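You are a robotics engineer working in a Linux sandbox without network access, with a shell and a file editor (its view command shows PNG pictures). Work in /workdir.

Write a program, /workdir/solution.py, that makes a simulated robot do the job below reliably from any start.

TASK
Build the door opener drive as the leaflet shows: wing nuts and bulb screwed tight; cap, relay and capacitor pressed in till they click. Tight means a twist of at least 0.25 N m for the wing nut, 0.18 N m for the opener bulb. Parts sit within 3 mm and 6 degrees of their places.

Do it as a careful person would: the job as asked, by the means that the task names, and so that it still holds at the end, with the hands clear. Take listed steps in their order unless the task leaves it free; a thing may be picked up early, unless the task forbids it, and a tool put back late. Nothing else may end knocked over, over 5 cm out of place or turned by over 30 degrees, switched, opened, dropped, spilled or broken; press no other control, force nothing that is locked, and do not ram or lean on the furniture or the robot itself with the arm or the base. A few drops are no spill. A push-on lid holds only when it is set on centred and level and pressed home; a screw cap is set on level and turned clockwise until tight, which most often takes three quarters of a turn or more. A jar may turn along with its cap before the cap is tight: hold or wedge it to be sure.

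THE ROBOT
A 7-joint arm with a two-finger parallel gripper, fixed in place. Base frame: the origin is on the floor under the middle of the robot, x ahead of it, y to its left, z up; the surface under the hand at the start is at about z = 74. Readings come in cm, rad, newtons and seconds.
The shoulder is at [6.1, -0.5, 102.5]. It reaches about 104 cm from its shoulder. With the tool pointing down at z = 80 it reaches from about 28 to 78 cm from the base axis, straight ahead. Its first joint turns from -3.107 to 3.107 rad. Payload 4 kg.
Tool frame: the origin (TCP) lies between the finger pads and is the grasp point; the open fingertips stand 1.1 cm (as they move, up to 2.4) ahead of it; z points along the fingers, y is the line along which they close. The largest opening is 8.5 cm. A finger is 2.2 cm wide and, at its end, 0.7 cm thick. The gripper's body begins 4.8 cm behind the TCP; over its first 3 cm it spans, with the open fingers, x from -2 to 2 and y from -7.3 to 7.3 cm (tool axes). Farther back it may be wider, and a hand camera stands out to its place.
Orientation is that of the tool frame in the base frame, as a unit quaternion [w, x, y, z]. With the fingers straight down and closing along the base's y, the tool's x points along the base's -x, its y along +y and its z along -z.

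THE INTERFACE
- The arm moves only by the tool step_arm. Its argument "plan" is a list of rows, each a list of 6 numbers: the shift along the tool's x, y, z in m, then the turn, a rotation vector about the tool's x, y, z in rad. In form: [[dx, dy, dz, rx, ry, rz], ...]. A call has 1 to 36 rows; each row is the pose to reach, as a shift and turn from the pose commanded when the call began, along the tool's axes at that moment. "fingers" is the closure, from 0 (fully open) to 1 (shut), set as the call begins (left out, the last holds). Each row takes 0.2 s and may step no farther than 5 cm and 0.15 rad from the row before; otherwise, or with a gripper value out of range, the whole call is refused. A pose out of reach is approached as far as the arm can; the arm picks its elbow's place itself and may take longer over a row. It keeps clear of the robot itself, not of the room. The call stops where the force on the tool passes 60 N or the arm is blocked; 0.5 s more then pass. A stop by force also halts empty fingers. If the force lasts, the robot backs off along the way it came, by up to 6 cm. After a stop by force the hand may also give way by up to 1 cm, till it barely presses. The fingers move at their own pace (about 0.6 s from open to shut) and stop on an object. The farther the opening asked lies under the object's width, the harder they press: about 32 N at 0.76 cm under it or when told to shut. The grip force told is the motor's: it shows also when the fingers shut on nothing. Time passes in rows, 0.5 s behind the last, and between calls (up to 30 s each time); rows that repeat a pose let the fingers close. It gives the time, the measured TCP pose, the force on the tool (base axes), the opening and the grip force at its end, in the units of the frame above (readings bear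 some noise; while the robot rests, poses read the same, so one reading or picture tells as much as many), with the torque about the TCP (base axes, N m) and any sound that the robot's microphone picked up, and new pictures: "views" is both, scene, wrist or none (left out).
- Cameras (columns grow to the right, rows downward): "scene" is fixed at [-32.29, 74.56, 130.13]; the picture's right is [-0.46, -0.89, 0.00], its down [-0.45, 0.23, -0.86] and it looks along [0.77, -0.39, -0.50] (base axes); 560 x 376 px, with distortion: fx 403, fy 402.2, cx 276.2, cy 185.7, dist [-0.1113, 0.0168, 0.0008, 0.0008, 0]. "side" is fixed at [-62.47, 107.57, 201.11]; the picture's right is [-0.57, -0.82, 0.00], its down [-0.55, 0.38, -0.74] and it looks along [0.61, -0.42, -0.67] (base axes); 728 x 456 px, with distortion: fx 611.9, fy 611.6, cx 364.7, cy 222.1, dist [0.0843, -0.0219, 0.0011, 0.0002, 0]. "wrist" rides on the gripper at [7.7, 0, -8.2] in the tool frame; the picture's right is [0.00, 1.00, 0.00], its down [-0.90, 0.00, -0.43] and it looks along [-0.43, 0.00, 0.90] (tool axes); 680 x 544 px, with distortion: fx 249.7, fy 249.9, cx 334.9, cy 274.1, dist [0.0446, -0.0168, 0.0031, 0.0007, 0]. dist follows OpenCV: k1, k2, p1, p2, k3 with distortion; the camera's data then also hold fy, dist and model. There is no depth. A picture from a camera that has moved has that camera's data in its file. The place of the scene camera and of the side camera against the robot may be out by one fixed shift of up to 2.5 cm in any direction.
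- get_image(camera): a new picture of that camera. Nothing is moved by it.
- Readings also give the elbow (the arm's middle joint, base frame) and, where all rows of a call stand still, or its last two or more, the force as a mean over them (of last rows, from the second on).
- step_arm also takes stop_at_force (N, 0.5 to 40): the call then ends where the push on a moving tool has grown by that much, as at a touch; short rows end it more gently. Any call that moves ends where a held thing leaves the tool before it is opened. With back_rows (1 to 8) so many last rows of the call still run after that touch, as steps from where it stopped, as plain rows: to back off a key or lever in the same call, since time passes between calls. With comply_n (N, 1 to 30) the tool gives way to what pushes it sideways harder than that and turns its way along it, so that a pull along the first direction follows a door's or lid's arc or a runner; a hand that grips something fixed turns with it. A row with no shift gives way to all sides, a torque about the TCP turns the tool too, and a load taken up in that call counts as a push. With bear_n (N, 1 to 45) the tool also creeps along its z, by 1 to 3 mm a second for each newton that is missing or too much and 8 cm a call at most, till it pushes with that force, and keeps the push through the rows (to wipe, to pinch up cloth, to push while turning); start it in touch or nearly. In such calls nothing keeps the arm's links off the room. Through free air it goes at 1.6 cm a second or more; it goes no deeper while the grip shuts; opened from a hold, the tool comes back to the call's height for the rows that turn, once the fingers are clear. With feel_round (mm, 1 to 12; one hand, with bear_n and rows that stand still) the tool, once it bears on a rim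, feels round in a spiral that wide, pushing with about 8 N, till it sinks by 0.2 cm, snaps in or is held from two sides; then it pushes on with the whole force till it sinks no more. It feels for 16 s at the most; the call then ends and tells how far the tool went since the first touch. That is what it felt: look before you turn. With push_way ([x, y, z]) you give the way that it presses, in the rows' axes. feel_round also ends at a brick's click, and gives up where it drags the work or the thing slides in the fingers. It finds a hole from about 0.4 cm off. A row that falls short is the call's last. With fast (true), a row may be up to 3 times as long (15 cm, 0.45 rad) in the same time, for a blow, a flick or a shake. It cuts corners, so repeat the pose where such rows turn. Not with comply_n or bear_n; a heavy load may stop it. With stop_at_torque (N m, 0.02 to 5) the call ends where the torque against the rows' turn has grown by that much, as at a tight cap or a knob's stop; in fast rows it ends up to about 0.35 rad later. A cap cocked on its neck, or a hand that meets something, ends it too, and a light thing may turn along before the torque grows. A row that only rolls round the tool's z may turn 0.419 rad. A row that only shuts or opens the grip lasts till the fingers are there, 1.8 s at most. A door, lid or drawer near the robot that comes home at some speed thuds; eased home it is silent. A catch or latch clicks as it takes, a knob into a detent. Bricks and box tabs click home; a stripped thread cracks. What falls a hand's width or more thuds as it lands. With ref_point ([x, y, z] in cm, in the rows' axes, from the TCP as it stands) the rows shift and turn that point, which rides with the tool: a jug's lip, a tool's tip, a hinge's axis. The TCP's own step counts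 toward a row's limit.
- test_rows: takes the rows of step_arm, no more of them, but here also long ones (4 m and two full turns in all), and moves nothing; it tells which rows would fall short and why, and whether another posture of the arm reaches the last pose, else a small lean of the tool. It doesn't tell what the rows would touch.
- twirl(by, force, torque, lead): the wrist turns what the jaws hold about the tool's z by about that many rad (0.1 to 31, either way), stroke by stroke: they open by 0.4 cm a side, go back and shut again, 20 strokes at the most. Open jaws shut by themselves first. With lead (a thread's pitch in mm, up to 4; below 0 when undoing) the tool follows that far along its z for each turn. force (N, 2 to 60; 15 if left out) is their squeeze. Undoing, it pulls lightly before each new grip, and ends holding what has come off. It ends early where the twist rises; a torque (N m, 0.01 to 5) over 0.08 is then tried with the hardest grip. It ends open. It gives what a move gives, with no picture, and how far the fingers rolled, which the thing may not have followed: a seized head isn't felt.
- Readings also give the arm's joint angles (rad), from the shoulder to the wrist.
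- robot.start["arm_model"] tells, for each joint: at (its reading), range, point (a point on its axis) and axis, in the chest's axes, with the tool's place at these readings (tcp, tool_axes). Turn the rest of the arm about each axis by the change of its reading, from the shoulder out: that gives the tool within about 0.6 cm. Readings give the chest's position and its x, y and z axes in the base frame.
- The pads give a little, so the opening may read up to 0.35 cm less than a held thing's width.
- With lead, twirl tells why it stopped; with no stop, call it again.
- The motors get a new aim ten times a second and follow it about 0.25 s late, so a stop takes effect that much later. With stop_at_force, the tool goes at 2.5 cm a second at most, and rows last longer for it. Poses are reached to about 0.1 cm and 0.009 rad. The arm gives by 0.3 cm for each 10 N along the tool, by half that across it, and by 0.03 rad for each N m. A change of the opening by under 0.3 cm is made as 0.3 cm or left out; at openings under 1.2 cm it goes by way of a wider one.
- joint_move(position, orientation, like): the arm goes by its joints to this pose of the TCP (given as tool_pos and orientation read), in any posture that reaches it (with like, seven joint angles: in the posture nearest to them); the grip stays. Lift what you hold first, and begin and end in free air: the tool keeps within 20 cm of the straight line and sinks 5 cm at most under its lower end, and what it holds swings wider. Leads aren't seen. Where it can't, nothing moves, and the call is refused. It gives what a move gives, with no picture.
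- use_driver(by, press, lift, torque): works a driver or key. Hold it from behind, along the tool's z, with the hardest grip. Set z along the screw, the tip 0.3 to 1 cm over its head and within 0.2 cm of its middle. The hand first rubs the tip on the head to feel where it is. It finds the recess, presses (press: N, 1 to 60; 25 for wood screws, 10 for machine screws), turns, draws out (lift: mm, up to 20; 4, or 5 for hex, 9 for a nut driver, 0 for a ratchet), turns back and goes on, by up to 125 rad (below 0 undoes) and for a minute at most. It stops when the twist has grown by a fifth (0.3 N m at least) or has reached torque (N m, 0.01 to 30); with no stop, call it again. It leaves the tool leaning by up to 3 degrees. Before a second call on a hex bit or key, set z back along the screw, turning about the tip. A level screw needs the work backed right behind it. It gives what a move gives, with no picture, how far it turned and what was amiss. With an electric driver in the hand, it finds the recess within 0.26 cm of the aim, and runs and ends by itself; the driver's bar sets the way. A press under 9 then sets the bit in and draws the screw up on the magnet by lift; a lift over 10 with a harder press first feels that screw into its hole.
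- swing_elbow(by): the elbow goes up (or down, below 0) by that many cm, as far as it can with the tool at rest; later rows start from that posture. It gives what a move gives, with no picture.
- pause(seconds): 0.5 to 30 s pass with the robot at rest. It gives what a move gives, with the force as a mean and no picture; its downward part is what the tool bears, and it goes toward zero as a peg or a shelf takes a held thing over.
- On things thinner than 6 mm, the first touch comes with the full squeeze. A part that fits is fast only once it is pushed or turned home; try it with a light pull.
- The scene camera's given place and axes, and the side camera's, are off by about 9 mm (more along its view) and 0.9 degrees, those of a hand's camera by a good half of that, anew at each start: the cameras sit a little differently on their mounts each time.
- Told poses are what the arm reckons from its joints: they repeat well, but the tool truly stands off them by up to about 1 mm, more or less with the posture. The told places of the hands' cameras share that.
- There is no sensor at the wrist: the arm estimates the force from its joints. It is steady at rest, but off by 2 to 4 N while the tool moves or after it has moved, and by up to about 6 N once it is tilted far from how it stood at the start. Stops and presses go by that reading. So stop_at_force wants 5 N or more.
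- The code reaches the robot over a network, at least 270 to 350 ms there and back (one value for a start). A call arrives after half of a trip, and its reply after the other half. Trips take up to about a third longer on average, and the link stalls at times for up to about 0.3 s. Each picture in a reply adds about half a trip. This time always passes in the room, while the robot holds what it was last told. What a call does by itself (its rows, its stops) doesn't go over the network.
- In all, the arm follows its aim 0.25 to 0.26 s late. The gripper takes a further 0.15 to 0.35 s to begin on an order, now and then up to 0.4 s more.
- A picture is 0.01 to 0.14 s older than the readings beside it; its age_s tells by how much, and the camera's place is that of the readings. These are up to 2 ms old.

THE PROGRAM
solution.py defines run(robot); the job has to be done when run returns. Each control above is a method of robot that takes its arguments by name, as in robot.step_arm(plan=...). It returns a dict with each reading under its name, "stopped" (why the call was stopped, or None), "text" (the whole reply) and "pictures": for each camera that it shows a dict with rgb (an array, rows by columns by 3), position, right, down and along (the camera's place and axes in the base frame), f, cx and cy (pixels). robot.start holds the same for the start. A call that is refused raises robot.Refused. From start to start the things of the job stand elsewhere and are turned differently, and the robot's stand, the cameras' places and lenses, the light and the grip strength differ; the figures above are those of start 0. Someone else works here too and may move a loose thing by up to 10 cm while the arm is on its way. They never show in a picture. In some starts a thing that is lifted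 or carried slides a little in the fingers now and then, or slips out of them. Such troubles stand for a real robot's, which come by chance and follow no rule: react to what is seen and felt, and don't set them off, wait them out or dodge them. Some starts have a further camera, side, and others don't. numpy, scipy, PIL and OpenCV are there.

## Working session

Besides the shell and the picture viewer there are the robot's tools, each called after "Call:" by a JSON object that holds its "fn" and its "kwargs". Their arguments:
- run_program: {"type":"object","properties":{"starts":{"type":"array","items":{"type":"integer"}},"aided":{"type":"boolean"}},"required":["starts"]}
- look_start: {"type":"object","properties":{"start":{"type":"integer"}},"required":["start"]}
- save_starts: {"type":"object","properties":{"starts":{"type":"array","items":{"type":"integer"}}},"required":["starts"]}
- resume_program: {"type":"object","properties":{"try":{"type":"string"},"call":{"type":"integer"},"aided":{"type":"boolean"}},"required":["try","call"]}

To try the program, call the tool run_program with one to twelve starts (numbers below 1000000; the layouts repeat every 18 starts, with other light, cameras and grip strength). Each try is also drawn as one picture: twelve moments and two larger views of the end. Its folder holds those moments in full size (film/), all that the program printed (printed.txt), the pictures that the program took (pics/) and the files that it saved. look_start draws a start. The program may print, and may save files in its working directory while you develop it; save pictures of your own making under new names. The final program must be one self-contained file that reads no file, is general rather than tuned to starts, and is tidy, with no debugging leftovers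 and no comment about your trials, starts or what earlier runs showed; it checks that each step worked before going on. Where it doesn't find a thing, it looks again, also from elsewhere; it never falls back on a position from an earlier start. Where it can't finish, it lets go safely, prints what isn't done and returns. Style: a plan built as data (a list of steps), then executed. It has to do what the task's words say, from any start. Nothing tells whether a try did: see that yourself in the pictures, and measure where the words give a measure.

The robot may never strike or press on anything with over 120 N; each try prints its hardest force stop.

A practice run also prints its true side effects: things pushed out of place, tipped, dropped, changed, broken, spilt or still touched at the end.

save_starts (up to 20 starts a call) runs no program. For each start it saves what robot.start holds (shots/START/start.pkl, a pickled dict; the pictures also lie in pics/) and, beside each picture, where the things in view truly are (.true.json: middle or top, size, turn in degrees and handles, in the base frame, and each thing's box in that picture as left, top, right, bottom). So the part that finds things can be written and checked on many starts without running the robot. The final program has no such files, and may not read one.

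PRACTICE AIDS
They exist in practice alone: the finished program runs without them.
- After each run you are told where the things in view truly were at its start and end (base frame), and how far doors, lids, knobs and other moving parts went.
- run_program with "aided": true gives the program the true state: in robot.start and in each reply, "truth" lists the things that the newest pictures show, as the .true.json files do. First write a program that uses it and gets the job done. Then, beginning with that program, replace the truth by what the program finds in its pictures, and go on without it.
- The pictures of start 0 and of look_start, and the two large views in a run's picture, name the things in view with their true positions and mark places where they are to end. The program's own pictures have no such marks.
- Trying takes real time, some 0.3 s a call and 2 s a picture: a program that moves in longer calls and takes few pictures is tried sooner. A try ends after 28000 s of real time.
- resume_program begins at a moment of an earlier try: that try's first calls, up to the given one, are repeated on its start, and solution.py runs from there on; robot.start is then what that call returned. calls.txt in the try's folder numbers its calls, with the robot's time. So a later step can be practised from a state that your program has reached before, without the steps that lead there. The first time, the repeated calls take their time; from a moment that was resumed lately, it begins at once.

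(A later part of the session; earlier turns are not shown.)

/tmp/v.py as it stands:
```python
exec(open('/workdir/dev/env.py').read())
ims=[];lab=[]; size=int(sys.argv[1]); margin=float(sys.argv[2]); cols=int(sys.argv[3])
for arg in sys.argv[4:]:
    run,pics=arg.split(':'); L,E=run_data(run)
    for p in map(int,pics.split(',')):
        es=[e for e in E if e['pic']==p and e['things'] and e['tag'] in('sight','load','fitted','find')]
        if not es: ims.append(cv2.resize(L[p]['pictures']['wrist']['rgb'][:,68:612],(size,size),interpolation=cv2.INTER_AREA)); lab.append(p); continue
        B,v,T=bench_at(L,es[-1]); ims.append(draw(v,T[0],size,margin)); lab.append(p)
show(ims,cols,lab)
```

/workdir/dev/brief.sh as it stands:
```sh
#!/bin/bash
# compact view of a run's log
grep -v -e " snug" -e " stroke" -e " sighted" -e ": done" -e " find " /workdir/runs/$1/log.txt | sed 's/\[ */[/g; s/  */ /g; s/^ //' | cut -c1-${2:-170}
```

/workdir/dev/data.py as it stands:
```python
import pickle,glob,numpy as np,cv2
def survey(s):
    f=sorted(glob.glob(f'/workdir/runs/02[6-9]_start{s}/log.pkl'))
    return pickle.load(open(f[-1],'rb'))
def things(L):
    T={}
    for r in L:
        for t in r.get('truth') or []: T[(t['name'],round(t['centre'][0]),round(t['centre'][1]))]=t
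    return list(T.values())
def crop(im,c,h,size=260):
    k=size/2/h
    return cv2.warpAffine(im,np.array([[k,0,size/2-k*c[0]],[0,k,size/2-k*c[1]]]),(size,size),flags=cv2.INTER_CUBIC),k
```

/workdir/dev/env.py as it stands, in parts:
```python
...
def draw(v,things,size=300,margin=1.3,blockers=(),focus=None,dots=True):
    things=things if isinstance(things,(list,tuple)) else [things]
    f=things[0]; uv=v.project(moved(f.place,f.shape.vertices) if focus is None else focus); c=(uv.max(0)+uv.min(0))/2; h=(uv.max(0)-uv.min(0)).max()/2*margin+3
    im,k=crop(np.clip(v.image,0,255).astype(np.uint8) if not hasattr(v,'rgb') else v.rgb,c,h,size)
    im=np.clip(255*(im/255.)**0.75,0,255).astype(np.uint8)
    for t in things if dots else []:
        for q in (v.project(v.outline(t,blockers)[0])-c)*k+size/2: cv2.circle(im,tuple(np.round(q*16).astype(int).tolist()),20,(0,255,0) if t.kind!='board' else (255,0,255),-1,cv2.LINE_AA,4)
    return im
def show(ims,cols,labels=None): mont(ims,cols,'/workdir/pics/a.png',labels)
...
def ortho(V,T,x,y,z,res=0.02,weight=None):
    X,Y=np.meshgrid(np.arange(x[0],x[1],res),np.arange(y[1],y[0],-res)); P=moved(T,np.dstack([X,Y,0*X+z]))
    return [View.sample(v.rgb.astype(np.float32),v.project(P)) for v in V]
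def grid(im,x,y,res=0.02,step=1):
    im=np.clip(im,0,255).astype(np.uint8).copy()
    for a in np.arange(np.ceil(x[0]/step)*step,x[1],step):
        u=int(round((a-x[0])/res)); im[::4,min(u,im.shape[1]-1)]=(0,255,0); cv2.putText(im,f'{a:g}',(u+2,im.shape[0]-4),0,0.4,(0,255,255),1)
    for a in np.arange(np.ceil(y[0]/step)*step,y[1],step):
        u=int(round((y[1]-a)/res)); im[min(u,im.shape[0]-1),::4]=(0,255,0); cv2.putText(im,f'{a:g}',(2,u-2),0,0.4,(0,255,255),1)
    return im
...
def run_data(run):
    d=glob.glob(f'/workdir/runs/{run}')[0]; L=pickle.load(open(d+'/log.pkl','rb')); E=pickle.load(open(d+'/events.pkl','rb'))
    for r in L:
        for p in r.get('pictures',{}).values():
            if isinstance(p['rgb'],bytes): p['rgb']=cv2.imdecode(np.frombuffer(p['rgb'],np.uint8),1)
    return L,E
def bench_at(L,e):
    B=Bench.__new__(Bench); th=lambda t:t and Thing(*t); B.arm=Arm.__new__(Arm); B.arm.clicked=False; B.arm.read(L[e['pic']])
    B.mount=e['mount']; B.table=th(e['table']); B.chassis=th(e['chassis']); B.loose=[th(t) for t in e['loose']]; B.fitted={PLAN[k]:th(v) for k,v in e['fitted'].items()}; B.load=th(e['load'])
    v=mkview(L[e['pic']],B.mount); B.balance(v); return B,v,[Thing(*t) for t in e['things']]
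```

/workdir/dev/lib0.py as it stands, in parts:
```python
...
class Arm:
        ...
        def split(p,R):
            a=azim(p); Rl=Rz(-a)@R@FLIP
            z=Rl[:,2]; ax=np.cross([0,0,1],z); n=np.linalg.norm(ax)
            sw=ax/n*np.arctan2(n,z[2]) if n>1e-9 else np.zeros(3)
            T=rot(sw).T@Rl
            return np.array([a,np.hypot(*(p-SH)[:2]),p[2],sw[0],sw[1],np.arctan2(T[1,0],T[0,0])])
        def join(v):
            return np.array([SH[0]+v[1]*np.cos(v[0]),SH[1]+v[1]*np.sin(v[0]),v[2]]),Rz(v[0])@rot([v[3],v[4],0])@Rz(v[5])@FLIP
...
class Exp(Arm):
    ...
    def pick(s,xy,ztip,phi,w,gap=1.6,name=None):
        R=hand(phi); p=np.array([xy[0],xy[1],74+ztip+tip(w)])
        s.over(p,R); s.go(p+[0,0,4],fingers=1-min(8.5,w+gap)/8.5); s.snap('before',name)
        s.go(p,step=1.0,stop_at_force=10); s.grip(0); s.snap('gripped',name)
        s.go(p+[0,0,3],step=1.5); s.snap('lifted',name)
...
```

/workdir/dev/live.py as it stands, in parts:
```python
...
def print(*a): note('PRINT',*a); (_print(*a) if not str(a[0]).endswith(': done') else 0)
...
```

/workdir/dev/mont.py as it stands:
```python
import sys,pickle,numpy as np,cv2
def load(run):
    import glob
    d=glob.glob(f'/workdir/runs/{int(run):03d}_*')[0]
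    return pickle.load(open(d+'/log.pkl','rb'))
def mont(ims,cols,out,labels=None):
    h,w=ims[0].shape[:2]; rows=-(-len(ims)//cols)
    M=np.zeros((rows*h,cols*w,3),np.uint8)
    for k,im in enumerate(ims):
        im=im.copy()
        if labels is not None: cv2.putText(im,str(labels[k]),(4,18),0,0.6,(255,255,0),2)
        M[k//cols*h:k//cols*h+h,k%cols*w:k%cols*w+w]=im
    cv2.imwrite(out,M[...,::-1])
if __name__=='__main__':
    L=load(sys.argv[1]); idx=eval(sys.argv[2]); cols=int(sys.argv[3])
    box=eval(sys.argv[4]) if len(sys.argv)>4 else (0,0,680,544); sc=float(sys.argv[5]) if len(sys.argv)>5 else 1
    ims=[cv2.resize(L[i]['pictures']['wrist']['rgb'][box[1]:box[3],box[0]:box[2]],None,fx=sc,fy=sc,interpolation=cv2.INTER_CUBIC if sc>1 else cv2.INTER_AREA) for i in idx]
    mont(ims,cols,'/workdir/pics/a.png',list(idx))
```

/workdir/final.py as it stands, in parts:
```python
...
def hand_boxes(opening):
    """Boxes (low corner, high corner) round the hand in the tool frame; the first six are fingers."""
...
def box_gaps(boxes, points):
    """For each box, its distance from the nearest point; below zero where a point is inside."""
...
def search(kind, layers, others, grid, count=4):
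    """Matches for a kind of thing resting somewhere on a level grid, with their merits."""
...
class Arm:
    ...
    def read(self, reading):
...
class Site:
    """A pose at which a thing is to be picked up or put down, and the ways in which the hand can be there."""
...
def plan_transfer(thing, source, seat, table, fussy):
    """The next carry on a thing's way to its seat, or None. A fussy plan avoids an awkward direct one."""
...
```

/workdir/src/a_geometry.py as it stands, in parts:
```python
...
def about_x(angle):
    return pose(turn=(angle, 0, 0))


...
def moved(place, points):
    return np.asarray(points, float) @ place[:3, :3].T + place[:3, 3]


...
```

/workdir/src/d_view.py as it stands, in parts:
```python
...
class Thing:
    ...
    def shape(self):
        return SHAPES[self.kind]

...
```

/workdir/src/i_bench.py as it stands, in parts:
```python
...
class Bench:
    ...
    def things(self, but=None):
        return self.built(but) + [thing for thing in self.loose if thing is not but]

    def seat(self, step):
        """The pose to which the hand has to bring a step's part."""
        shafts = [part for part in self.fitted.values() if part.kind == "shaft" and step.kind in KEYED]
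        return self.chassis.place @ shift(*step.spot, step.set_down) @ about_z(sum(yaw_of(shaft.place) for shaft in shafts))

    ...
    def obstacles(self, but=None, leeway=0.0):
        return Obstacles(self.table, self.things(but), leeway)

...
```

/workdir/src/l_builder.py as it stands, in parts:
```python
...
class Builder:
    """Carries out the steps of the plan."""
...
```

```bash
cd /workdir; python /tmp/v.py 440 4 3 035_start30:58,59,60,61,62,63; sed -n '358,372p' runs/035_start30/trace.txt | cut -c1-260; grep -n "^36[0-9] " runs/035_start30/trace.txt | cut -c1-260 | tail -5; sed -n 1,12p runs/035_start30/calls.txt; ls runs/035_start30 runs/035_start30/film
```

```text
358 step_arm 1 {} [-0.0, 0.0, -0.0, 0.0, 0.0, 0.0] -> [34.57, 29.22, 87.87] F[-1.3, -0.2, -0.6] w3.0 q[1.08, 0.55, 0.03, 1.79, 0.4, 1.02, 0.78] 
359 joint_move 0 {'position': [33.04, 24.21, 86.07]}  -> [33.08, 24.19, 86.09] F[-1.2, 1.0, 0.2] w3.0 q[0.37, 0.53, -0.02, 1.95, -0.49, 0.94, 0.51] 
360 step_arm 1 {} [-0.0, -0.0, 0.0, 0.1, 0.0, -0.4] -> [33.02, 24.21, 85.98] F[-0.9, 0.5, 1.1] w3.0 q[0.37, 0.54, -0.02, 1.96, -0.5, 0.94, 0.52] 
361 step_arm 1 {} [0.0, -0.0, -0.0, -0.0, 0.0, 0.0] -> [33.02, 24.2, 86.03] F[-0.9, 0.3, 1.5] w3.0 q[0.37, 0.53, -0.02, 1.96, -0.5, 0.94, 0.52] 
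362 step_arm 1 {'fingers': 0.6} [0.0, -0.0, -0.0, -0.0, 0.0, 0.0] -> [33.02, 24.19, 86.03] F[-0.7, 0.1, 1.4] w3.38 q[0.37, 0.53, -0.02, 1.96, -0.5, 0.94, 0.52] 
363 joint_move 0 {'position': [35.41, 27.86, 83.98]}  -> [35.4, 27.89, 84.0] F[-1.2, 0.2, 0.9] w3.38 q[0.38, 0.54, 0.02, 2.11, -0.93, 0.68, -2.7] 
364 step_arm 1 {} [-0.0, -0.0, 0.0, 0.2, 0.0, 0.5] -> [35.4, 27.85, 83.96] F[-0.8, -0.9, 0.9] w3.38 q[0.39, 0.54, 0.03, 2.11, -0.92, 0.69, -2.71] 
365 step_arm 1 {} [0.0, 0.0, 0.0, 0.0, 0.0, 0.0] -> [35.41, 27.86, 84.0] F[-0.8, -0.9, 1.3] w3.38 q[0.39, 0.54, 0.03, 2.11, -0.93, 0.69, -2.71] 
366 step_arm 1 {'fingers': 0.6} [-0.0, 0.0, 0.0, -0.0, -0.0, -0.0] -> [35.41, 27.86, 83.99] F[-0.7, -0.8, 1.2] w3.38 q[0.39, 0.54, 0.03, 2.11, -0.93, 0.69, -2.71] 
367 step_arm 1 {} [0.0, -0.0, -0.0, -0.1, 0.8, -1.9] -> [35.41, 27.87, 84.0] F[-0.2, 0.2, 1.2] w3.38 q[0.39, 0.54, 0.03, 2.1, -0.91, 0.7, -2.71] 
368 step_arm 14 {'stop_at_force': 10} [-0.5, -1.6, 6.3, -0.4, 0.0, -0.3] -> [34.89, 29.16, 78.52] F[-2.5, 0.5, 3.1] w3.34 q[0.36, 0.69, -0.06, 2.13, -1.09, 0.56, -2.52] stopped in row 14: the force on the tool changed by as much as was asked; the commanded pos
369 step_arm 1 {'fingers': 0.47} [-0.0, 0.0, -0.0, 0.0, 0.0, 0.0] -> [35.0, 29.17, 78.54] F[1.4, 0.3, 4.1] w4.6 q[0.36, 0.69, -0.06, 2.13, -1.09, 0.56, -2.52] 
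370 step_arm 6 {} [0.5, 1.6, -6.3, 0.0, -0.0, 0.0] -> [35.45, 27.56, 84.82] F[0.0, -0.3, 1.1] w4.56 q[0.39, 0.52, 0.05, 2.1, -0.9, 0.73, -2.71] 
371 joint_move 0 {'position': [30.09, 33.15, 97.15]}  -> [30.03, 33.15, 97.16] F[-1.3, -1.1, -0.1] w4.56 q[1.02, 0.21, 0.0, 1.91, 0.13, 0.86, -2.66] 
372 step_arm 1 {} [0.0, -0.1, 0.0, 0.3, -0.3, -0.2] -> [30.15, 33.16, 97.11] F[-0.5, 0.3, -0.2] w4.56 q[1.02, 0.2, 0.0, 1.91, 0.13, 0.85, -2.65] 
365:365 step_arm 1 {} [0.0, 0.0, 0.0, 0.0, 0.0, 0.0] -> [35.41, 27.86, 84.0] F[-0.8, -0.9, 1.3] w3.38 q[0.39, 0.54, 0.03, 2.11, -0.93, 0.69, -2.71] 
366:366 step_arm 1 {'fingers': 0.6} [-0.0, 0.0, 0.0, -0.0, -0.0, -0.0] -> [35.41, 27.86, 83.99] F[-0.7, -0.8, 1.2] w3.38 q[0.39, 0.54, 0.03, 2.11, -0.93, 0.69, -2.71] 
367:367 step_arm 1 {} [0.0, -0.0, -0.0, -0.1, 0.8, -1.9] -> [35.41, 27.87, 84.0] F[-0.2, 0.2, 1.2] w3.38 q[0.39, 0.54, 0.03, 2.1, -0.91, 0.7, -2.71] 
368:368 step_arm 14 {'stop_at_force': 10} [-0.5, -1.6, 6.3, -0.4, 0.0, -0.3] -> [34.89, 29.16, 78.52] F[-2.5, 0.5, 3.1] w3.34 q[0.36, 0.69, -0.06, 2.13, -1.09, 0.56, -2.52] stopped in row 14: the force on the tool changed by as much as was asked; the commanded
369:369 step_arm 1 {'fingers': 0.47} [-0.0, 0.0, -0.0, 0.0, 0.0, 0.0] -> [35.0, 29.17, 78.54] F[1.4, 0.3, 4.1] w4.6 q[0.36, 0.69, -0.06, 2.13, -1.09, 0.56, -2.52] 
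1 3.1 s joint_move
2 4.2 s step_arm
3 5.2 s step_arm
4 12.6 s joint_move
5 13.6 s step_arm
6 14.6 s step_arm
7 18.1 s joint_move
8 19.2 s step_arm
9 20.2 s step_arm
10 22.7 s joint_move
11 23.7 s step_arm
12 24.7 s step_arm
runs/035_start30:
calls.txt
events.pkl
film
film.png
log.pkl
log.txt
pics
printed.txt
solution.py
trace.txt

runs/035_start30/film:
00_0s.png
01_44s.png
02_122s.png
03_189s.png
04_329s.png
05_507s.png
06_703s.png
07_1111s.png
08_1307s.png
09_1544s.png
10_1906s.png
11_2121s.png
```

View /workdir/pics/a.png

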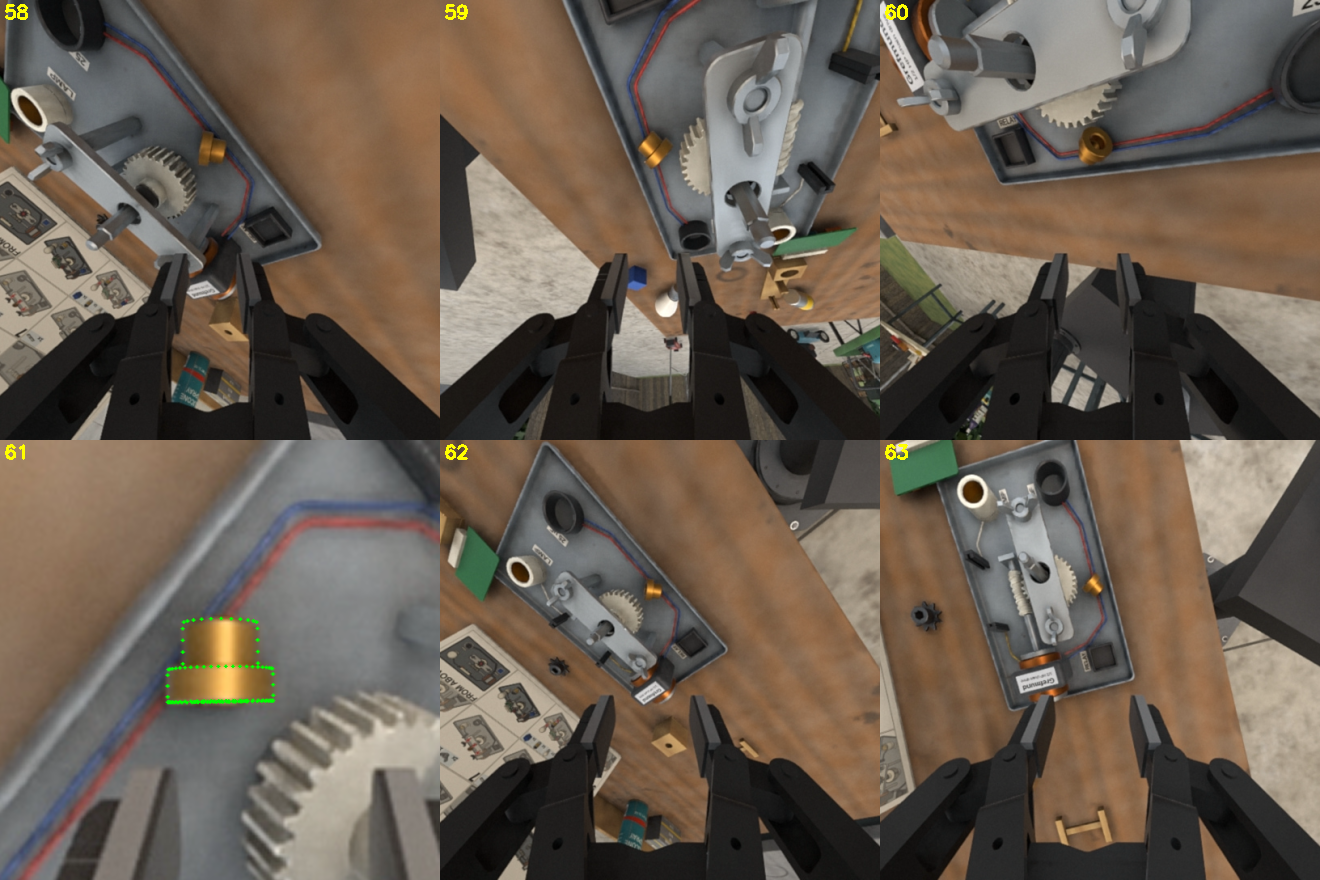

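```bash
cd /workdir; cat > /tmp/t.py <<'EOF'
exec(open('/workdir/dev/env.py').read())
L,E=run_data('035_start30')
e=[e for e in E if e['pic']==61 and e['tag']=='sight'][0]
B,v,T=bench_at(L,e); B.doubted=[]
part=T[0]; B.loose=[t for t in B.loose if t.kind!='bearing']+[part]
print(moved(inv(B.chassis.place),part.middle), (inv(B.chassis.place)@part.place)[:3,2])
b=Builder.__new__(Builder); b.bench=B; b.arm=B.arm; b.shunned=[]
step=PLAN[7]
for leeway in (0,0.25,0.5):
    t=time.time()
    ob=B.obstacles(part,leeway); src=Site(part.kind,part.place,ob,near=B.arm.joints)
    c=plan_transfer(part,src,b.seat(step,ob),B.table,True)
    print(leeway,c and (c.cost,c.grip,c.pick.opening),time.time()-t)
    if c:
        tool=c.pick.tool; print(inv(B.chassis.place)@tool)
        for th in B.things(part):
            g=box_gaps(hand_boxes(c.pick.opening),moved(inv(tool)@th.place,th.shape.cloud))
            if g.min()<1.2: print(th.kind,g.round(2))
        print(inv(B.arm.tool)@tool)
        break
EOF
python /tmp/t.py
```

```text
[-2.4   -7.148  1.649] [0.789 0.531 0.309]
0 None 128.33823347091675
0.25 (np.float64(8.649302465168487), Grip(width=2.72, height=1.75, depth=0.36, sides=24, turned=(0, 0, 0), slide=0.7), 3.42) 45.00166463851929
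[[-0.655 -0.612 -0.444 -1.151]
 [-0.742  0.632  0.223 -7.479]
 [ 0.144  0.476 -0.868  3.695]
 [ 0.     0.     0.     1.   ]]
chassis [ 1.67 -0.1   2.92  0.37  4.33  1.09  4.27  2.35  3.41  2.34  3.87  8.8  10.38]
floor [ 1.93  0.13  3.68  1.34  5.33  2.36  6.58  3.57  4.66  7.89  7.31 10.05 13.99]
shaft [2.56 5.04 2.39 5.66 1.41 6.18 0.57 6.24 0.71 4.45 2.83 8.85 8.79]
gear [ 0.13  3.04  0.03  3.15  1.27  3.7   2.82  3.97  3.99  6.9   6.91  9.14 13.39]
spacer [ 2.73  6.25  2.04  6.12  0.94  5.99  1.87  5.75  3.02  6.03  5.91  9.34 12.4 ]
bridge [ 3.63  6.73  1.97  5.8   0.28  5.02  0.39  4.16  1.39  2.09  3.25  8.07 10.05]
nut [ 7.55  8.69  6.25  7.53  4.87  6.2   3.83  4.95  3.27  0.52  2.09 10.27  8.51]
[[ 1.     0.019  0.008 -0.456]
 [-0.019  1.     0.001 -1.624]
 [-0.008 -0.001  1.     6.294]
 [ 0.     0.     0.     1.   ]]
```

```bash
cd /workdir; for d in runs/02[6-9]* runs/03[0-25]*; do [ -f $d/log.txt ] || continue; n=$(grep -c "left the tool" $d/log.txt); echo -n "$(basename $d):$n "; done; echo; cat > /tmp/t.py <<'EOF'
import glob,re
for f in sorted(glob.glob('/workdir/runs/03[0-25]*/log.txt')):
    L=open(f).read().split('\n'); T={l.split()[0]:l for l in open(f.replace('log.txt','trace.txt'))}
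    for i,l in enumerate(L):
        if 'PRINT' in l and 'slipped' in l:
            nxt=next((k for k in L[i+1:] if re.search(r' (inspect|sight|find) ',k) and 'err' in k),'')
            n=l.split()[0]; m=re.search(r'-> (\[[^\]]*\])',T.get(n,''))
            print(f.split('/')[3],' '.join(l.split()[3:6]),T.get(n,'x x').split()[1],m and m[1],re.sub(r'\s+',' ',nxt)[10:125])
EOF
python /tmp/t.py
```

```text
028_start5:0 029_start0:0 029_start1:1 029_start2:0 030_start2:1 030_start3:0 030_start4:0 030_start6:0 030_start7:0 030_start8:0 031_start10:0 031_start11:0 031_start12:3 031_start13:0 031_start14:1 031_start9:0 032_start15:0 032_start16:0 032_start17:0 032_start20:1 032_start21:0 032_start22:0 032_start24:0 032_start26:0 035_start29:3 035_start30:3 035_start31:0 035_start33:0 Traceback (most recent call last):
  File "/tmp/t.py", line 3, in <module>
    L=open(f).read().split('\n'); T={l.split()[0]:l for l in open(f.replace('log.txt','trace.txt'))}
                                                             ~~~~^^^^^^^^^^^^^^^^^^^^^^^^^^^^^^^^^^
FileNotFoundError: [Errno 2] No such file or directory: '/workdir/runs/030_start2/trace.txt'
```

```bash
cd /workdir; sed -i "s#03\[0-25\]#03[1-25]#; s#T={l.split()\[0\]:l for l in open(f.replace('log.txt','trace.txt'))}#g=f.replace('log.txt','trace.txt'); T={l.split()[0]:l for l in open(g)} if glob.glob(g) else {}#" /tmp/t.py; python /tmp/t.py; grep -h "left the tool\|thud\|slipped" runs/034*/log.txt runs/033*/log.txt | wc -l; grep -c . runs/031_start11/log.txt; grep PRINT runs/031_start11/log.txt | grep -v done | head
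```

```text
031_start12 lower bearing: the x None ght bearing 0.86 <[39.6 60.72 75.03] tilt0.0 yaw5 err[ 0.2 -0.08 0.03] t0 y-174.0> pic15
031_start12 left wing nut: x None ight nut 0.81 <[68.5 6.36 74.97] tilt0.0 yaw131 err[ 0.1 -0.14 -0.03] t0 y-48.0> pic31
031_start12 cap: the part x None ind cap 0.73 <[85.55 23.05 74.78] tilt0.0 yaw-13 err[ 0.25 -0.15 -0.02] t180 y138.0>
031_start14 right wing nut: x None ind nut 0.32 <[66.39 11.67 74.97] tilt0.0 yaw93 err[ 16.49 -17.93 -8.63] t0 y-135.0>
032_start20 sprocket: the part x None ind sprocket 0.60 <[ 39.95 -73.37 74.78] tilt0.0 yaw80 err[ 0.05 0.03 -0.02] t0 y39.0>
035_start29 sprocket: the part step_arm [59.33, 5.84, 86.18] ind sprocket 0.63 <[59.03 5.82 74.79] tilt0.0 yaw66 err[-0.07 -0.08 -0.01] t0 y66.0>
035_start29 board: the part step_arm [49.81, 0.82, 80.77] ind board 0.90 <[52.55 3.77 74.83] tilt95.0 yaw-42 err[-0.05 0.07 0.03] t95 y-42.0>
035_start29 relay: the part joint_move [67.05, 19.46, 81.88] find relay 0.85 <[68.66 18.97 75.47] tilt0.0 yaw65 err[-0.04 -0.03 -0.03] t0 y155.0>
035_start30 lower bearing: the step_arm [24.0, 57.19, 83.81] nd bearing 0.75 <[24.16 62.63 75.02] tilt180.0 yaw10 err[-0.04 -0.07 0.02] t180 y-179.0>
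035_start30 right wing nut: step_arm [68.39, 6.34, 83.24] ind nut 0.79 <[68.53 6.26 74.97] tilt0.0 yaw130 err[-0.07 -0.04 -0.03] t0 y-50.0>
035_start30 upper bearing: the step_arm [38.63, 33.62, 91.91] ind bearing 0.69 <[34.27 30.59 75.65] tilt72.0 yaw78 err[-0.03 -0.11 -0.05] t71 y118.0>
71
259
 132    363 PRINT left wing nut: the fingers closed to 0.00 cm instead of 0.39 cm
 138    381 PRINT left wing nut: the nut is no longer where it was
```

```bash
cd /workdir; python dev/drops.py 034 | grep -v "REC$" | cut -c1-330; echo; python dev/drops.py 034 | grep nut | cut -c1-250
```

```text
s10 bridge DROP ! f0.78(1/17 e0.1) i0.81(15/17 e0.1) !nograsp !nograsp !nograsp !nograsp FAI
s10 cap DROP !
s11 gear DROP ! f0.86 i0.83 s0.85 !slip f0.55(180/5 e1.7) i0.65(175/5 e0.1) s0.47(175/5 e0.1)p68 !gone f0.55(180/5 e1.3) i0.65(176/5 e0.1) s0.46(176/5 e0.1)p75 !gone f0.51(180/5 e1.7) i0.61(176/5 e0.1) s0.34(176/5 e0.1)p82 !gone FAI
s11 bridge DROP ! f0.83 i0.78 s0.84 REC FAI
s11 nut DROP ! f0.76(121/121 e0.1) i0.75(121/121 e0.0) s0.73(121/121 e0.1) s0.73(121/121 e0.1) !slip f0.77(121/121 e0.1) i0.68(121/121 e0.1) s0.72(121/121 e0.1) !met f0.77(121/121 e0.1) i0.72(121/121 e0.1) s0.72(121/121 e0.0) !met f0.77(121/121 e0.1) i0.68(121/121 e0.0) s0.74(121/121 e0.1) !met FAI
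s11 cap DROP ! f0.77(180/180 e0.1) i0.70(180/180 e0.0) s0.76(180/180 e0.1) i0.72(90/90 e0.1) s0.79(90/90 e0.2) !slip f0 f0.25(90/88 e122.2) f0.24(90/88 e121.9) !lost f0 f0.24(90/88 e122.2) f0.23(180/88 e122.4) !lost f0 f0.25(90/88 e121.5) f0.26(90/88 e121.8) !lost FAI
s11 relay !slip !stuck !noclick !noclick !noclick FAI
s6 nut !width DROP ! f0.74(121/121 e0.1) i0.69(121/121 e0.0) s0.65(121/121 e0.0) !met f0.71(121/121 e0.1) i0.67(121/121 e0.0) s0.80(121/121 e0.0) !met f0.72(121/121 e0.0) i0.68(121/121 e0.0) s0.65(121/121 e0.0) !met FAI
s6 capacitor DROP !
s7 shaft DROP ! s0.34(0/0 e5.4)p18 f0.28(90/0 e13.8) f0.31(90/0 e11.3) f0.28(90/0 e11.9) !lost s0.33(0/0 e5.4)p37 f0.49(90/0 e19.9) i0.17(90/0 e20.0)p43 f0.31(90/0 e8.1) f0.31(90/0 e12.5) !lost s0.30(0/0 e5.4)p59 f0.45(90/0 e20.0) i0.23(89/0 e20.2)p65 f0.29(90/0 e8.0) f0.27(90/0 e12.3) !lost s0.33(0/0 e5.4)p81 f0.48(90/0 e20.2) 
s7 gear DROP ! f0.59(180/16 e0.8) i0.72(164/16 e0.1) s0.40(164/16 e0.1)p110 !gone f0.58(180/16 e0.8) i0.71(163/16 e0.1) s0.44(163/16 e0.1)p117 !gone f0.59(180/16 e0.8) i0.69(165/16 e0.1) s0.46(165/16 e0.1)p124 !gone f0.60(180/16 e0.8) i0.71(163/16 e0.1) s0.49(163/16 e0.1)p131 !gone FAI
s7 spacer DROP ! f0.66 i0.70 s0.67 REC(unseen)
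s7 nut DROP ! f0.61(121/112 e0.2) i0.64(113/112 e0.2) s0.66(113/112 e0.1) !width f0.61(121/90 e0.1) i0.66(92/90 e0.1) !nograsp !nograsp !nograsp FAI
s7 nut !nograsp !nograsp !nograsp !nograsp !nograsp FAI
s7 sprocket DROP ! f0.40(180/32 e0.9) i0.44(0/32 e0.9)p180 f0.34(128/32 e23.1) i0.32(128/32 e23.7)p189 f0.34(128/32 e29.9)
s8 bridge DROP ! f0.82(1/15 e0.2) i0.83(14/15 e0.1) !nograsp !nograsp !nograsp !nograsp FAI
s8 nut DROP ! f0.71(121/121 e0.1) i0.72(121/121 e0.1) s0.75(121/121 e0.1) !slip f0.74(121/121 e0.1) i0.73(121/121 e0.1) s0.76(121/121 e0.1) i0.71(121/121 e0.1) s0.73(121/121 e0.1) !width f0.64(121/90 e0.1) i0.66(94/90 e0.1) !nograsp !nograsp FAI
s8 board DROP ! f0.90(95/95 e0.0)
s9 nut DROP ! f0.77(121/121 e0.1) i0.74(121/121 e0.1) s0.76(121/121 e0.1) !width f0.63(121/90 e0.1) i0.68(93/90 e0.1) !nograsp !nograsp !nograsp FAI
s9 bearing !lost !lost !lost !lost !lost FAI
s9 board DROP ! f0.88(95/95 e0.1) i0.89(95/95 e0.1) s0.88(95/95 e0.1) i0.90(95/95 e0.1)

s10 nut !gone REC
s10 nut DROP ! f0.78 i0.69 s0.81 REC
s11 nut DROP ! f0.76(121/121 e0.1) i0.75(121/121 e0.0) s0.73(121/121 e0.1) s0.73(121/121 e0.1) !slip f0.77(121/121 e0.1) i0.68(121/121 e0.1) s0.72(121/121 e0.1) !met f0.77(121/121 e0.1) i0.72(121/121 e0.1) s0.72(121/121 e0.0) !met f0.77(121/121 e0.1)
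s11 nut !met DROP ! f0.79 i0.69 s0.81 REC
s6 nut DROP ! f0.70(121/121 e0.1) i0.72(121/121 e0.0) s0.75(121/121 e0.1) s0.83 REC
s6 nut !width DROP ! f0.74(121/121 e0.1) i0.69(121/121 e0.0) s0.65(121/121 e0.0) !met f0.71(121/121 e0.1) i0.67(121/121 e0.0) s0.80(121/121 e0.0) !met f0.72(121/121 e0.0) i0.68(121/121 e0.0) s0.65(121/121 e0.0) !met FAI
s7 nut DROP ! f0.61(121/112 e0.2) i0.64(113/112 e0.2) s0.66(113/112 e0.1) !width f0.61(121/90 e0.1) i0.66(92/90 e0.1) !nograsp !nograsp !nograsp FAI
s7 nut !nograsp !nograsp !nograsp !nograsp !nograsp FAI
s8 nut DROP ! f0.77 i0.70 s0.84 REC
s8 nut DROP ! f0.71(121/121 e0.1) i0.72(121/121 e0.1) s0.75(121/121 e0.1) !slip f0.74(121/121 e0.1) i0.73(121/121 e0.1) s0.76(121/121 e0.1) i0.71(121/121 e0.1) s0.73(121/121 e0.1) !width f0.64(121/90 e0.1) i0.66(94/90 e0.1) !nograsp !nograsp FAI
s9 nut DROP ! f0.80 i0.74 s0.83 REC
s9 nut DROP ! f0.77(121/121 e0.1) i0.74(121/121 e0.1) s0.76(121/121 e0.1) !width f0.63(121/90 e0.1) i0.68(93/90 e0.1) !nograsp !nograsp !nograsp FAI
```

```bash
cd /workdir; dev/brief.sh 034_start6 170 | sed -n '/step left wing/,/step upper/p' | cut -c1-150 | head -60; grep -n "stop_at_force': 10" runs/034_start6/trace.txt | grep stopped | cut -c1-220
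```

```text
347 929 step left wing nut
351 939 sight nut 0.82 <[57.33 18.55 74.97] tilt0.0 yaw27 err[-0.07 0.05 -0.03] t0 y-153.0> pic71
351 939 carry w0.39 0>0 c0.1 open3.2/3.2 seat=True
355 947 width 0.40 0.39 0.10
357 951 DROP <[56.49 15.94 82.96] tilt15.8 yaw-153 err[-0.91 -2.56 7.96] t0 y-153.0>
359 954 PRINT left wing nut: test drop
359 954 setback 0
379 996 inspect nut 0.72 <[53.84 6.84 74.71] tilt121.0 yaw-29 err[0.04 0.04 0.01] t121 y151.0> pic77 [0.72 0.38 0.72 0.37 0.69]
383 1010 sight nut 0.75 <[53.87 6.84 74.71] tilt121.0 yaw-29 err[0.07 0.04 0.01] t121 y151.0> pic78
383 1010 carry w3.7 39>48 c7.5 open5.7/5.7 seat=False
387 1020 width 3.76 3.70 0.04
398 1051 sight nut 0.83 <[55.37 17.66 74.97] tilt0.0 yaw0 err[-0.03 -0.04 -0.03] t0 y-179.0> pic79
398 1051 carry w0.39 0>0 c0.1 open3.2/3.2 seat=True
402 1059 width 0.40 0.39 0.09
406 1068 load 0.41 <[34.3 44.88 86. ] tilt0.1 yaw-58 err[0. -0.02 -0.1 ] t0 y-60.0> pic80 [0.04 -0.08 0.01] [0.1 -0.2 -1.9]
406 1068 chassis 0.76 [0.03 -0.01] 0.09
408 1072 lowered 0.01 None [0.4 -1.9 4.4] False
446 1163 chassis 0.79 [-0.03 0.01] -0.01
446 1163 fitted left wing nut 0.63 <[34.49 44.94 83.51] tilt0.3 yaw-101 err[-0.11 0.04 -0.09] t0 y-101.0> pic81 [0.02 0.01 -0. ]
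446 1163 RECOVERED
446 1163 step right wing nut
450 1176 sight nut 0.64 <[81.47 37.86 74.97] tilt0.0 yaw85 err[-0.13 -0.04 -0.03] t0 y-94.0> pic82
450 1176 carry w3.7 30>30 c4.2 open5.7/5.7 seat=False
454 1184 width 0.00 3.70 0.04
454 1184 PRINT right wing nut: the fingers closed to 0.00 cm instead of 3.70 cm
454 1184 setback 0
472 1229 inspect nut 0.75 <[77.12 30.02 74.97] tilt0.0 yaw86 err[-0.08 0.02 -0.03] t0 y-94.0> pic88 [0.75 0.74 0.4 0.38 0.71]
476 1238 sight nut 0.81 <[77.15 29.99 74.97] tilt0.0 yaw86 err[-0.05 -0.01 -0.03] t0 y-94.0> pic89
476 1238 carry w3.7 15>15 c1.9 open5.7/5.7 seat=False
480 1246 width 3.80 3.70 0.05
482 1250 DROP <[69.07 29.54 81.12] tilt14.2 yaw83 err[-8.13 -0.46 6.12] t0 y-94.0>
484 1253 PRINT right wing nut: test drop
484 1253 setback 1
504 1303 inspect nut 0.69 <[68.71 30.74 74.71] tilt121.0 yaw-32 err[0.01 0.04 0.01] t121 y-32.0> pic95 [0.69 0.37 0.69 0.36 0.64]
508 1320 sight nut 0.65 <[68.73 30.74 74.71] tilt121.0 yaw-32 err[0.03 0.04 0.01] t121 y-32.0> pic96
508 1320 carry w3.7 1>1 c1.7 open5.7/5.7 seat=False
511 1333 PRINT right wing nut: the fingers met something on their way
511 1333 setback 2
530 1380 inspect nut 0.67 <[68.7 30.72 74.71] tilt121.0 yaw-32 err[0. 0.02 0.01] t121 y-32.0> pic102 [0.67 0.37 0.67 0.36 0.63]
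534 1403 sight nut 0.80 <[68.71 30.69 74.71] tilt121.0 yaw-32 err[0.01 -0.01 0.01] t121 y-32.0> pic103
534 1403 carry w3.7 1>1 c2.1 open5.7/5.7 seat=False
537 1417 PRINT right wing nut: the fingers met something on their way
537 1417 setback 3
556 1464 inspect nut 0.68 <[68.7 30.72 74.71] tilt121.0 yaw-32 err[-0. 0.02 0.01] t121 y-32.0> pic109 [0.68 0.39 0.68 0.35 0.64]
560 1482 sight nut 0.65 <[68.73 30.73 74.71] tilt121.0 yaw-32 err[0.03 0.03 0.01] t121 y-32.0> pic110
560 1482 carry w3.7 1>1 c4.7 open5.7/5.7 seat=False
563 1497 PRINT right wing nut: the fingers met something on their way
563 1497 setback 4
565 1501 FAILED nut the right wing nut has failed 5 times
566 1503 step upper bearing
511:511 step_arm 13 {'stop_at_force': 10} [-0.0, -0.0, 6.5, -0.2, -0.4, 0.4] -> [68.81, 30.87, 78.6] F[0.5, -1.8, 2.0] w5.72 q[0.45, 1.21, 0.0, 0.62, -0.01, 1.31, 0.56] stopped in row 12: the force on the tool changed by
537:537 step_arm 13 {'stop_at_force': 10} [-0.0, 0.0, 6.5, -0.4, -0.2, 0.1] -> [68.8, 30.8, 78.58] F[0.8, -3.6, 4.2] w5.72 q[0.46, 1.2, 0.05, 0.64, -0.06, 1.29, -2.56] stopped in row 12: the force on the tool changed by 
563:563 step_arm 14 {'stop_at_force': 10} [-0.1, -0.0, 6.6, 0.8, -0.5, 0.0] -> [68.83, 30.75, 78.58] F[0.3, -1.5, 4.7] w5.72 q[0.45, 1.2, 0.02, 0.63, -0.03, 1.3, 0.58] stopped in row 12: the force on the tool changed by 
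```

```bash
cd /workdir; python /tmp/v.py 440 7 3 034_start6:96,103,110 034_start11:$(dev/brief.sh 034_start11 | grep -B2 "nut: the fingers met" | grep sight | grep -o "pic[0-9]*" | sed 's/pic//' | head -3 | paste -sd,); dev/brief.sh 034_start11 | grep -B2 "nut: the fingers met" | cut -c1-130;  grep -n "stop_at_force': 10" runs/034_start11/trace.txt | grep stopped | cut -c1-180
```

```text
511 1343 sight nut 0.72 <[46.85 18.7 74.71] tilt121.0 yaw-112 err[-0.05 -0. 0.01] t121 y68.0> pic116
511 1343 carry w3.7 31>56 c9.3 open5.7/5.7 seat=False
514 1362 PRINT left wing nut: the fingers met something on their way
--
538 1428 sight nut 0.72 <[46.87 18.7 74.71] tilt121.0 yaw-111 err[-0.03 0. 0.01] t121 y68.0> pic123
538 1428 carry w3.7 31>56 c10.7 open5.7/5.7 seat=False
541 1447 PRINT left wing nut: the fingers met something on their way
--
565 1512 sight nut 0.74 <[46.85 18.68 74.71] tilt121.0 yaw-112 err[-0.05 -0.02 0.01] t121 y68.0> pic130
565 1512 carry w3.7 31>56 c12.3 open5.7/5.7 seat=False
568 1530 PRINT left wing nut: the fingers met something on their way
--
592 1596 sight nut 0.73 <[46.87 18.71 74.71] tilt121.0 yaw-111 err[-0.03 0.01 0.01] t121 y68.0> pic137
592 1596 carry w3.7 31>56 c7.7 open5.7/5.7 seat=False
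595 1617 PRINT right wing nut: the fingers met something on their way
514:514 step_arm 14 {'stop_at_force': 10} [-1.8, 0.0, 6.3, -0.2, -0.6, 0.1] -> [45.66, 19.28, 77.67] F[0.5, -1.0, 3.7] w5.72 q[0.88, 0.7, 0.14, 2.18, 1.49, 0.39, -2.61] stopped in 
541:541 step_arm 14 {'stop_at_force': 10} [1.8, 0.0, 6.3, -0.2, 0.1, -0.4] -> [45.72, 19.21, 77.65] F[0.6, -1.1, 3.0] w5.76 q[0.79, 0.7, 0.01, 2.19, 1.57, 0.48, 0.49] stopped in ro
568:568 step_arm 14 {'stop_at_force': 10} [-1.7, 0.1, 6.3, -0.6, -0.2, -0.5] -> [45.67, 19.19, 77.69] F[-0.8, -0.4, 3.1] w5.76 q[0.88, 0.7, 0.13, 2.18, 1.47, 0.42, -2.6] stopped in
595:595 step_arm 14 {'stop_at_force': 10} [1.7, -0.0, 6.3, 0.2, -0.4, -0.2] -> [45.67, 19.16, 77.67] F[0.7, -0.1, 2.5] w5.76 q[0.78, 0.7, 0.01, 2.19, 1.58, 0.48, 0.48] stopped in rTraceback (most recent call last):
  File "/tmp/v.py", line 4, in <module>
    run,pics=arg.split(':'); L,E=run_data(run)
                                 ~~~~~~~~^^^^^
  File "<string>", line 83, in run_data
FileNotFoundError: [Errno 2] No such file or directory: '/workdir/runs/034_start6/log.pkl'
```

View /workdir/pics/a.png

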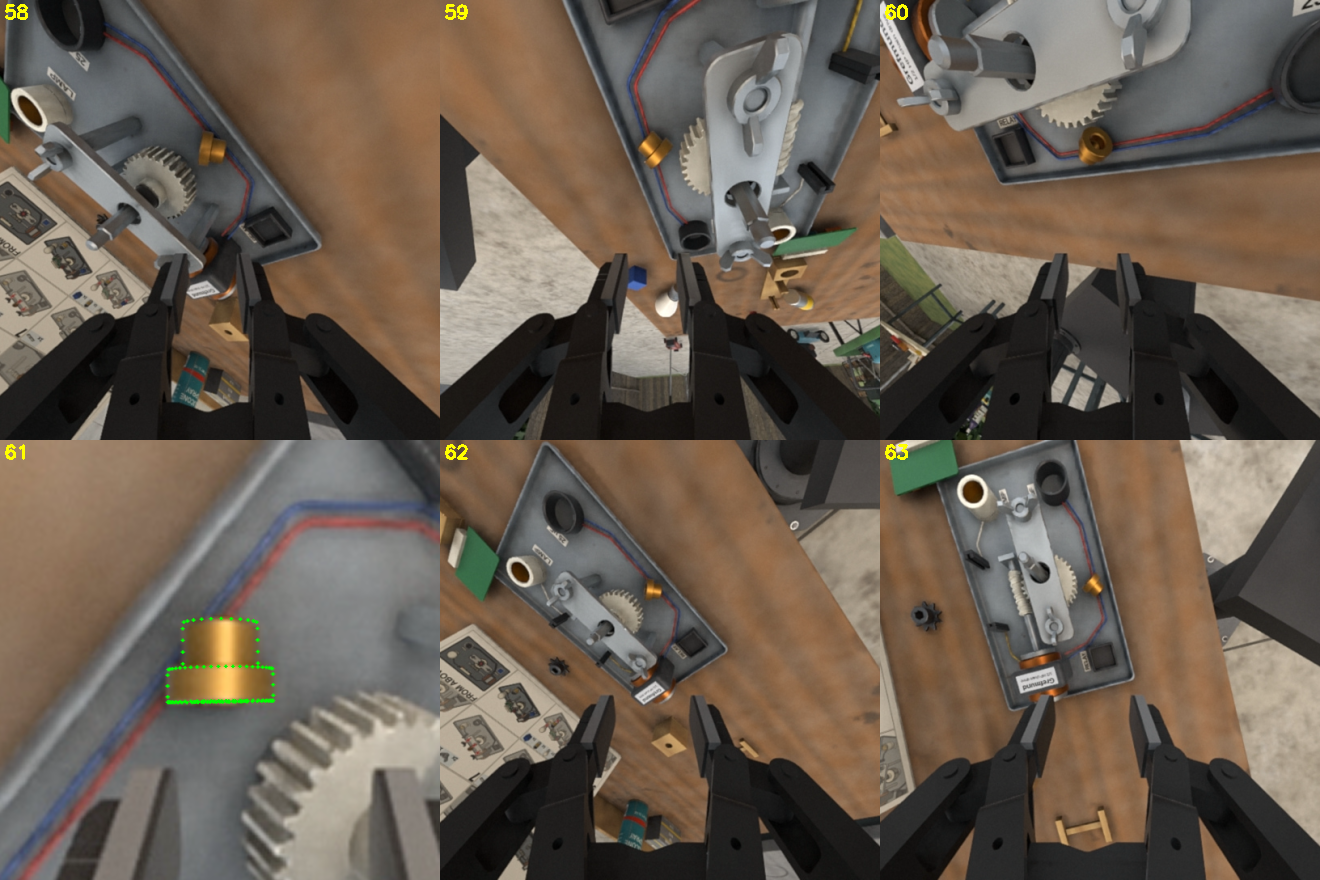

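```bash
cd /workdir; ls runs/034_start6 runs/034_start6/pics | head -12; python /tmp/v.py 440 6 3 034_start11:116,123,137,113,114,115
```

```text
runs/034_start6:
log.txt
pics
printed.txt
solution.py
trace.txt

runs/034_start6/pics:
000_scene.json
000_scene.png
000_side.json
000_side.png
```

View /workdir/pics/a.png

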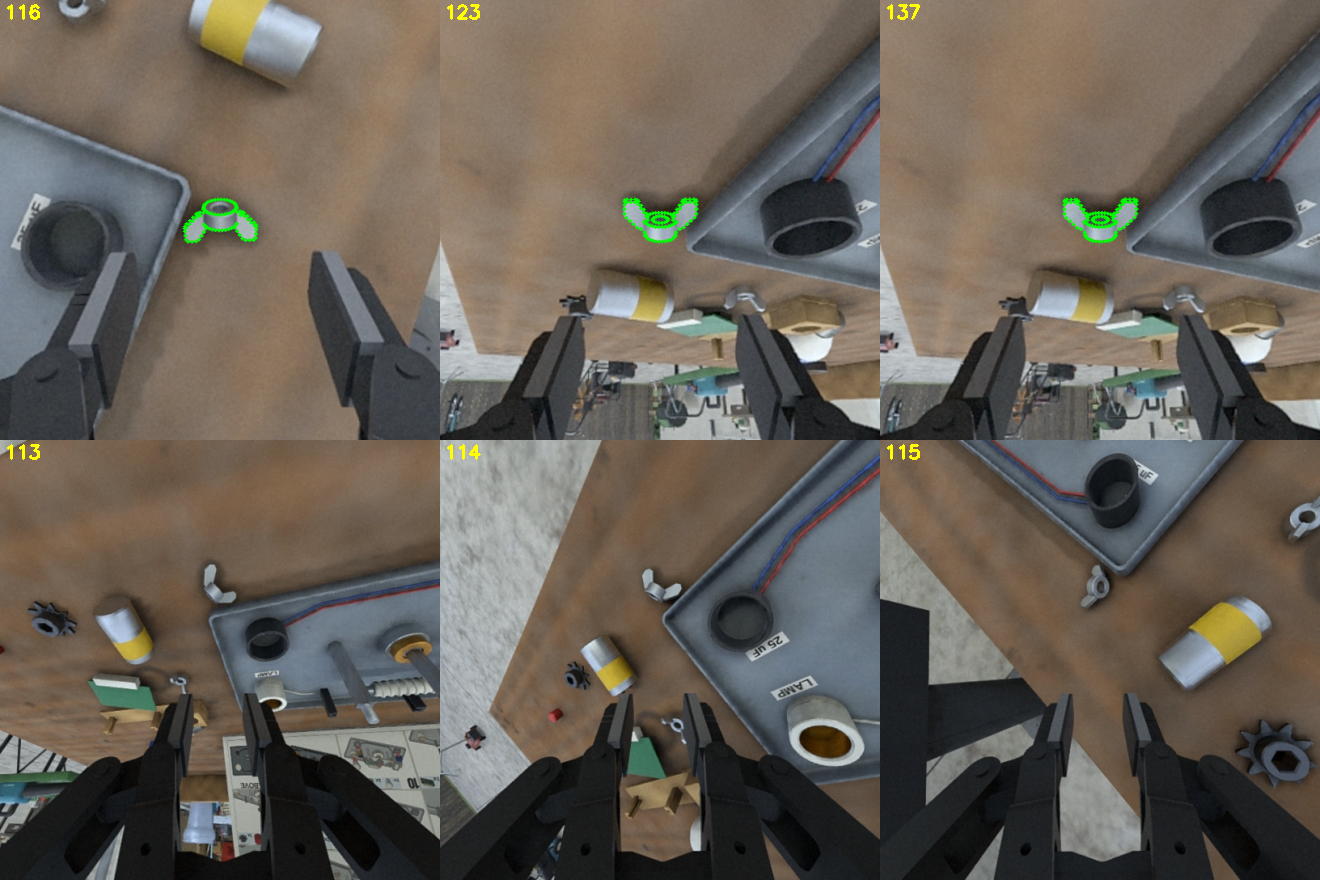

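```bash
cd /workdir; cat > /tmp/t.py <<'EOF'
exec(open('/workdir/dev/env.py').read())
L,E=run_data('034_start11'); ims=[]
for p in (116,123):
    e=[e for e in E if e['pic']==p and e['things']][-1]; B,v,T=bench_at(L,e)
    ims+= [draw(v,T[0],440,1.2,dots=False)]
    x,y=(-2.4,2.4),(-1.4,3.4)
    ims.append(cv2.resize(grid(ortho([v],T[0].place@about_x(pi/2),x,y,0.19*(1 if moved(inv(T[0].place),v.eye)[1]<0 else -1),0.01)[0],x,y,0.01,0.5),(440,440)))
    ims+= [draw(v,T[0],440,1.2)]
show(ims,3)
print([t for t in L[116]['truth'] if 'nut' in t['name']][0])
EOF
python /tmp/t.py
```

```text
{'name': 'wing nut', 'centre': [61.4, 21.2, 75.0], 'size': [3.8, 1.8, 2.0], 'yaw': -124.0, 'tilt': 0, 'foot_top_z': [74.0, 76.0]}
```

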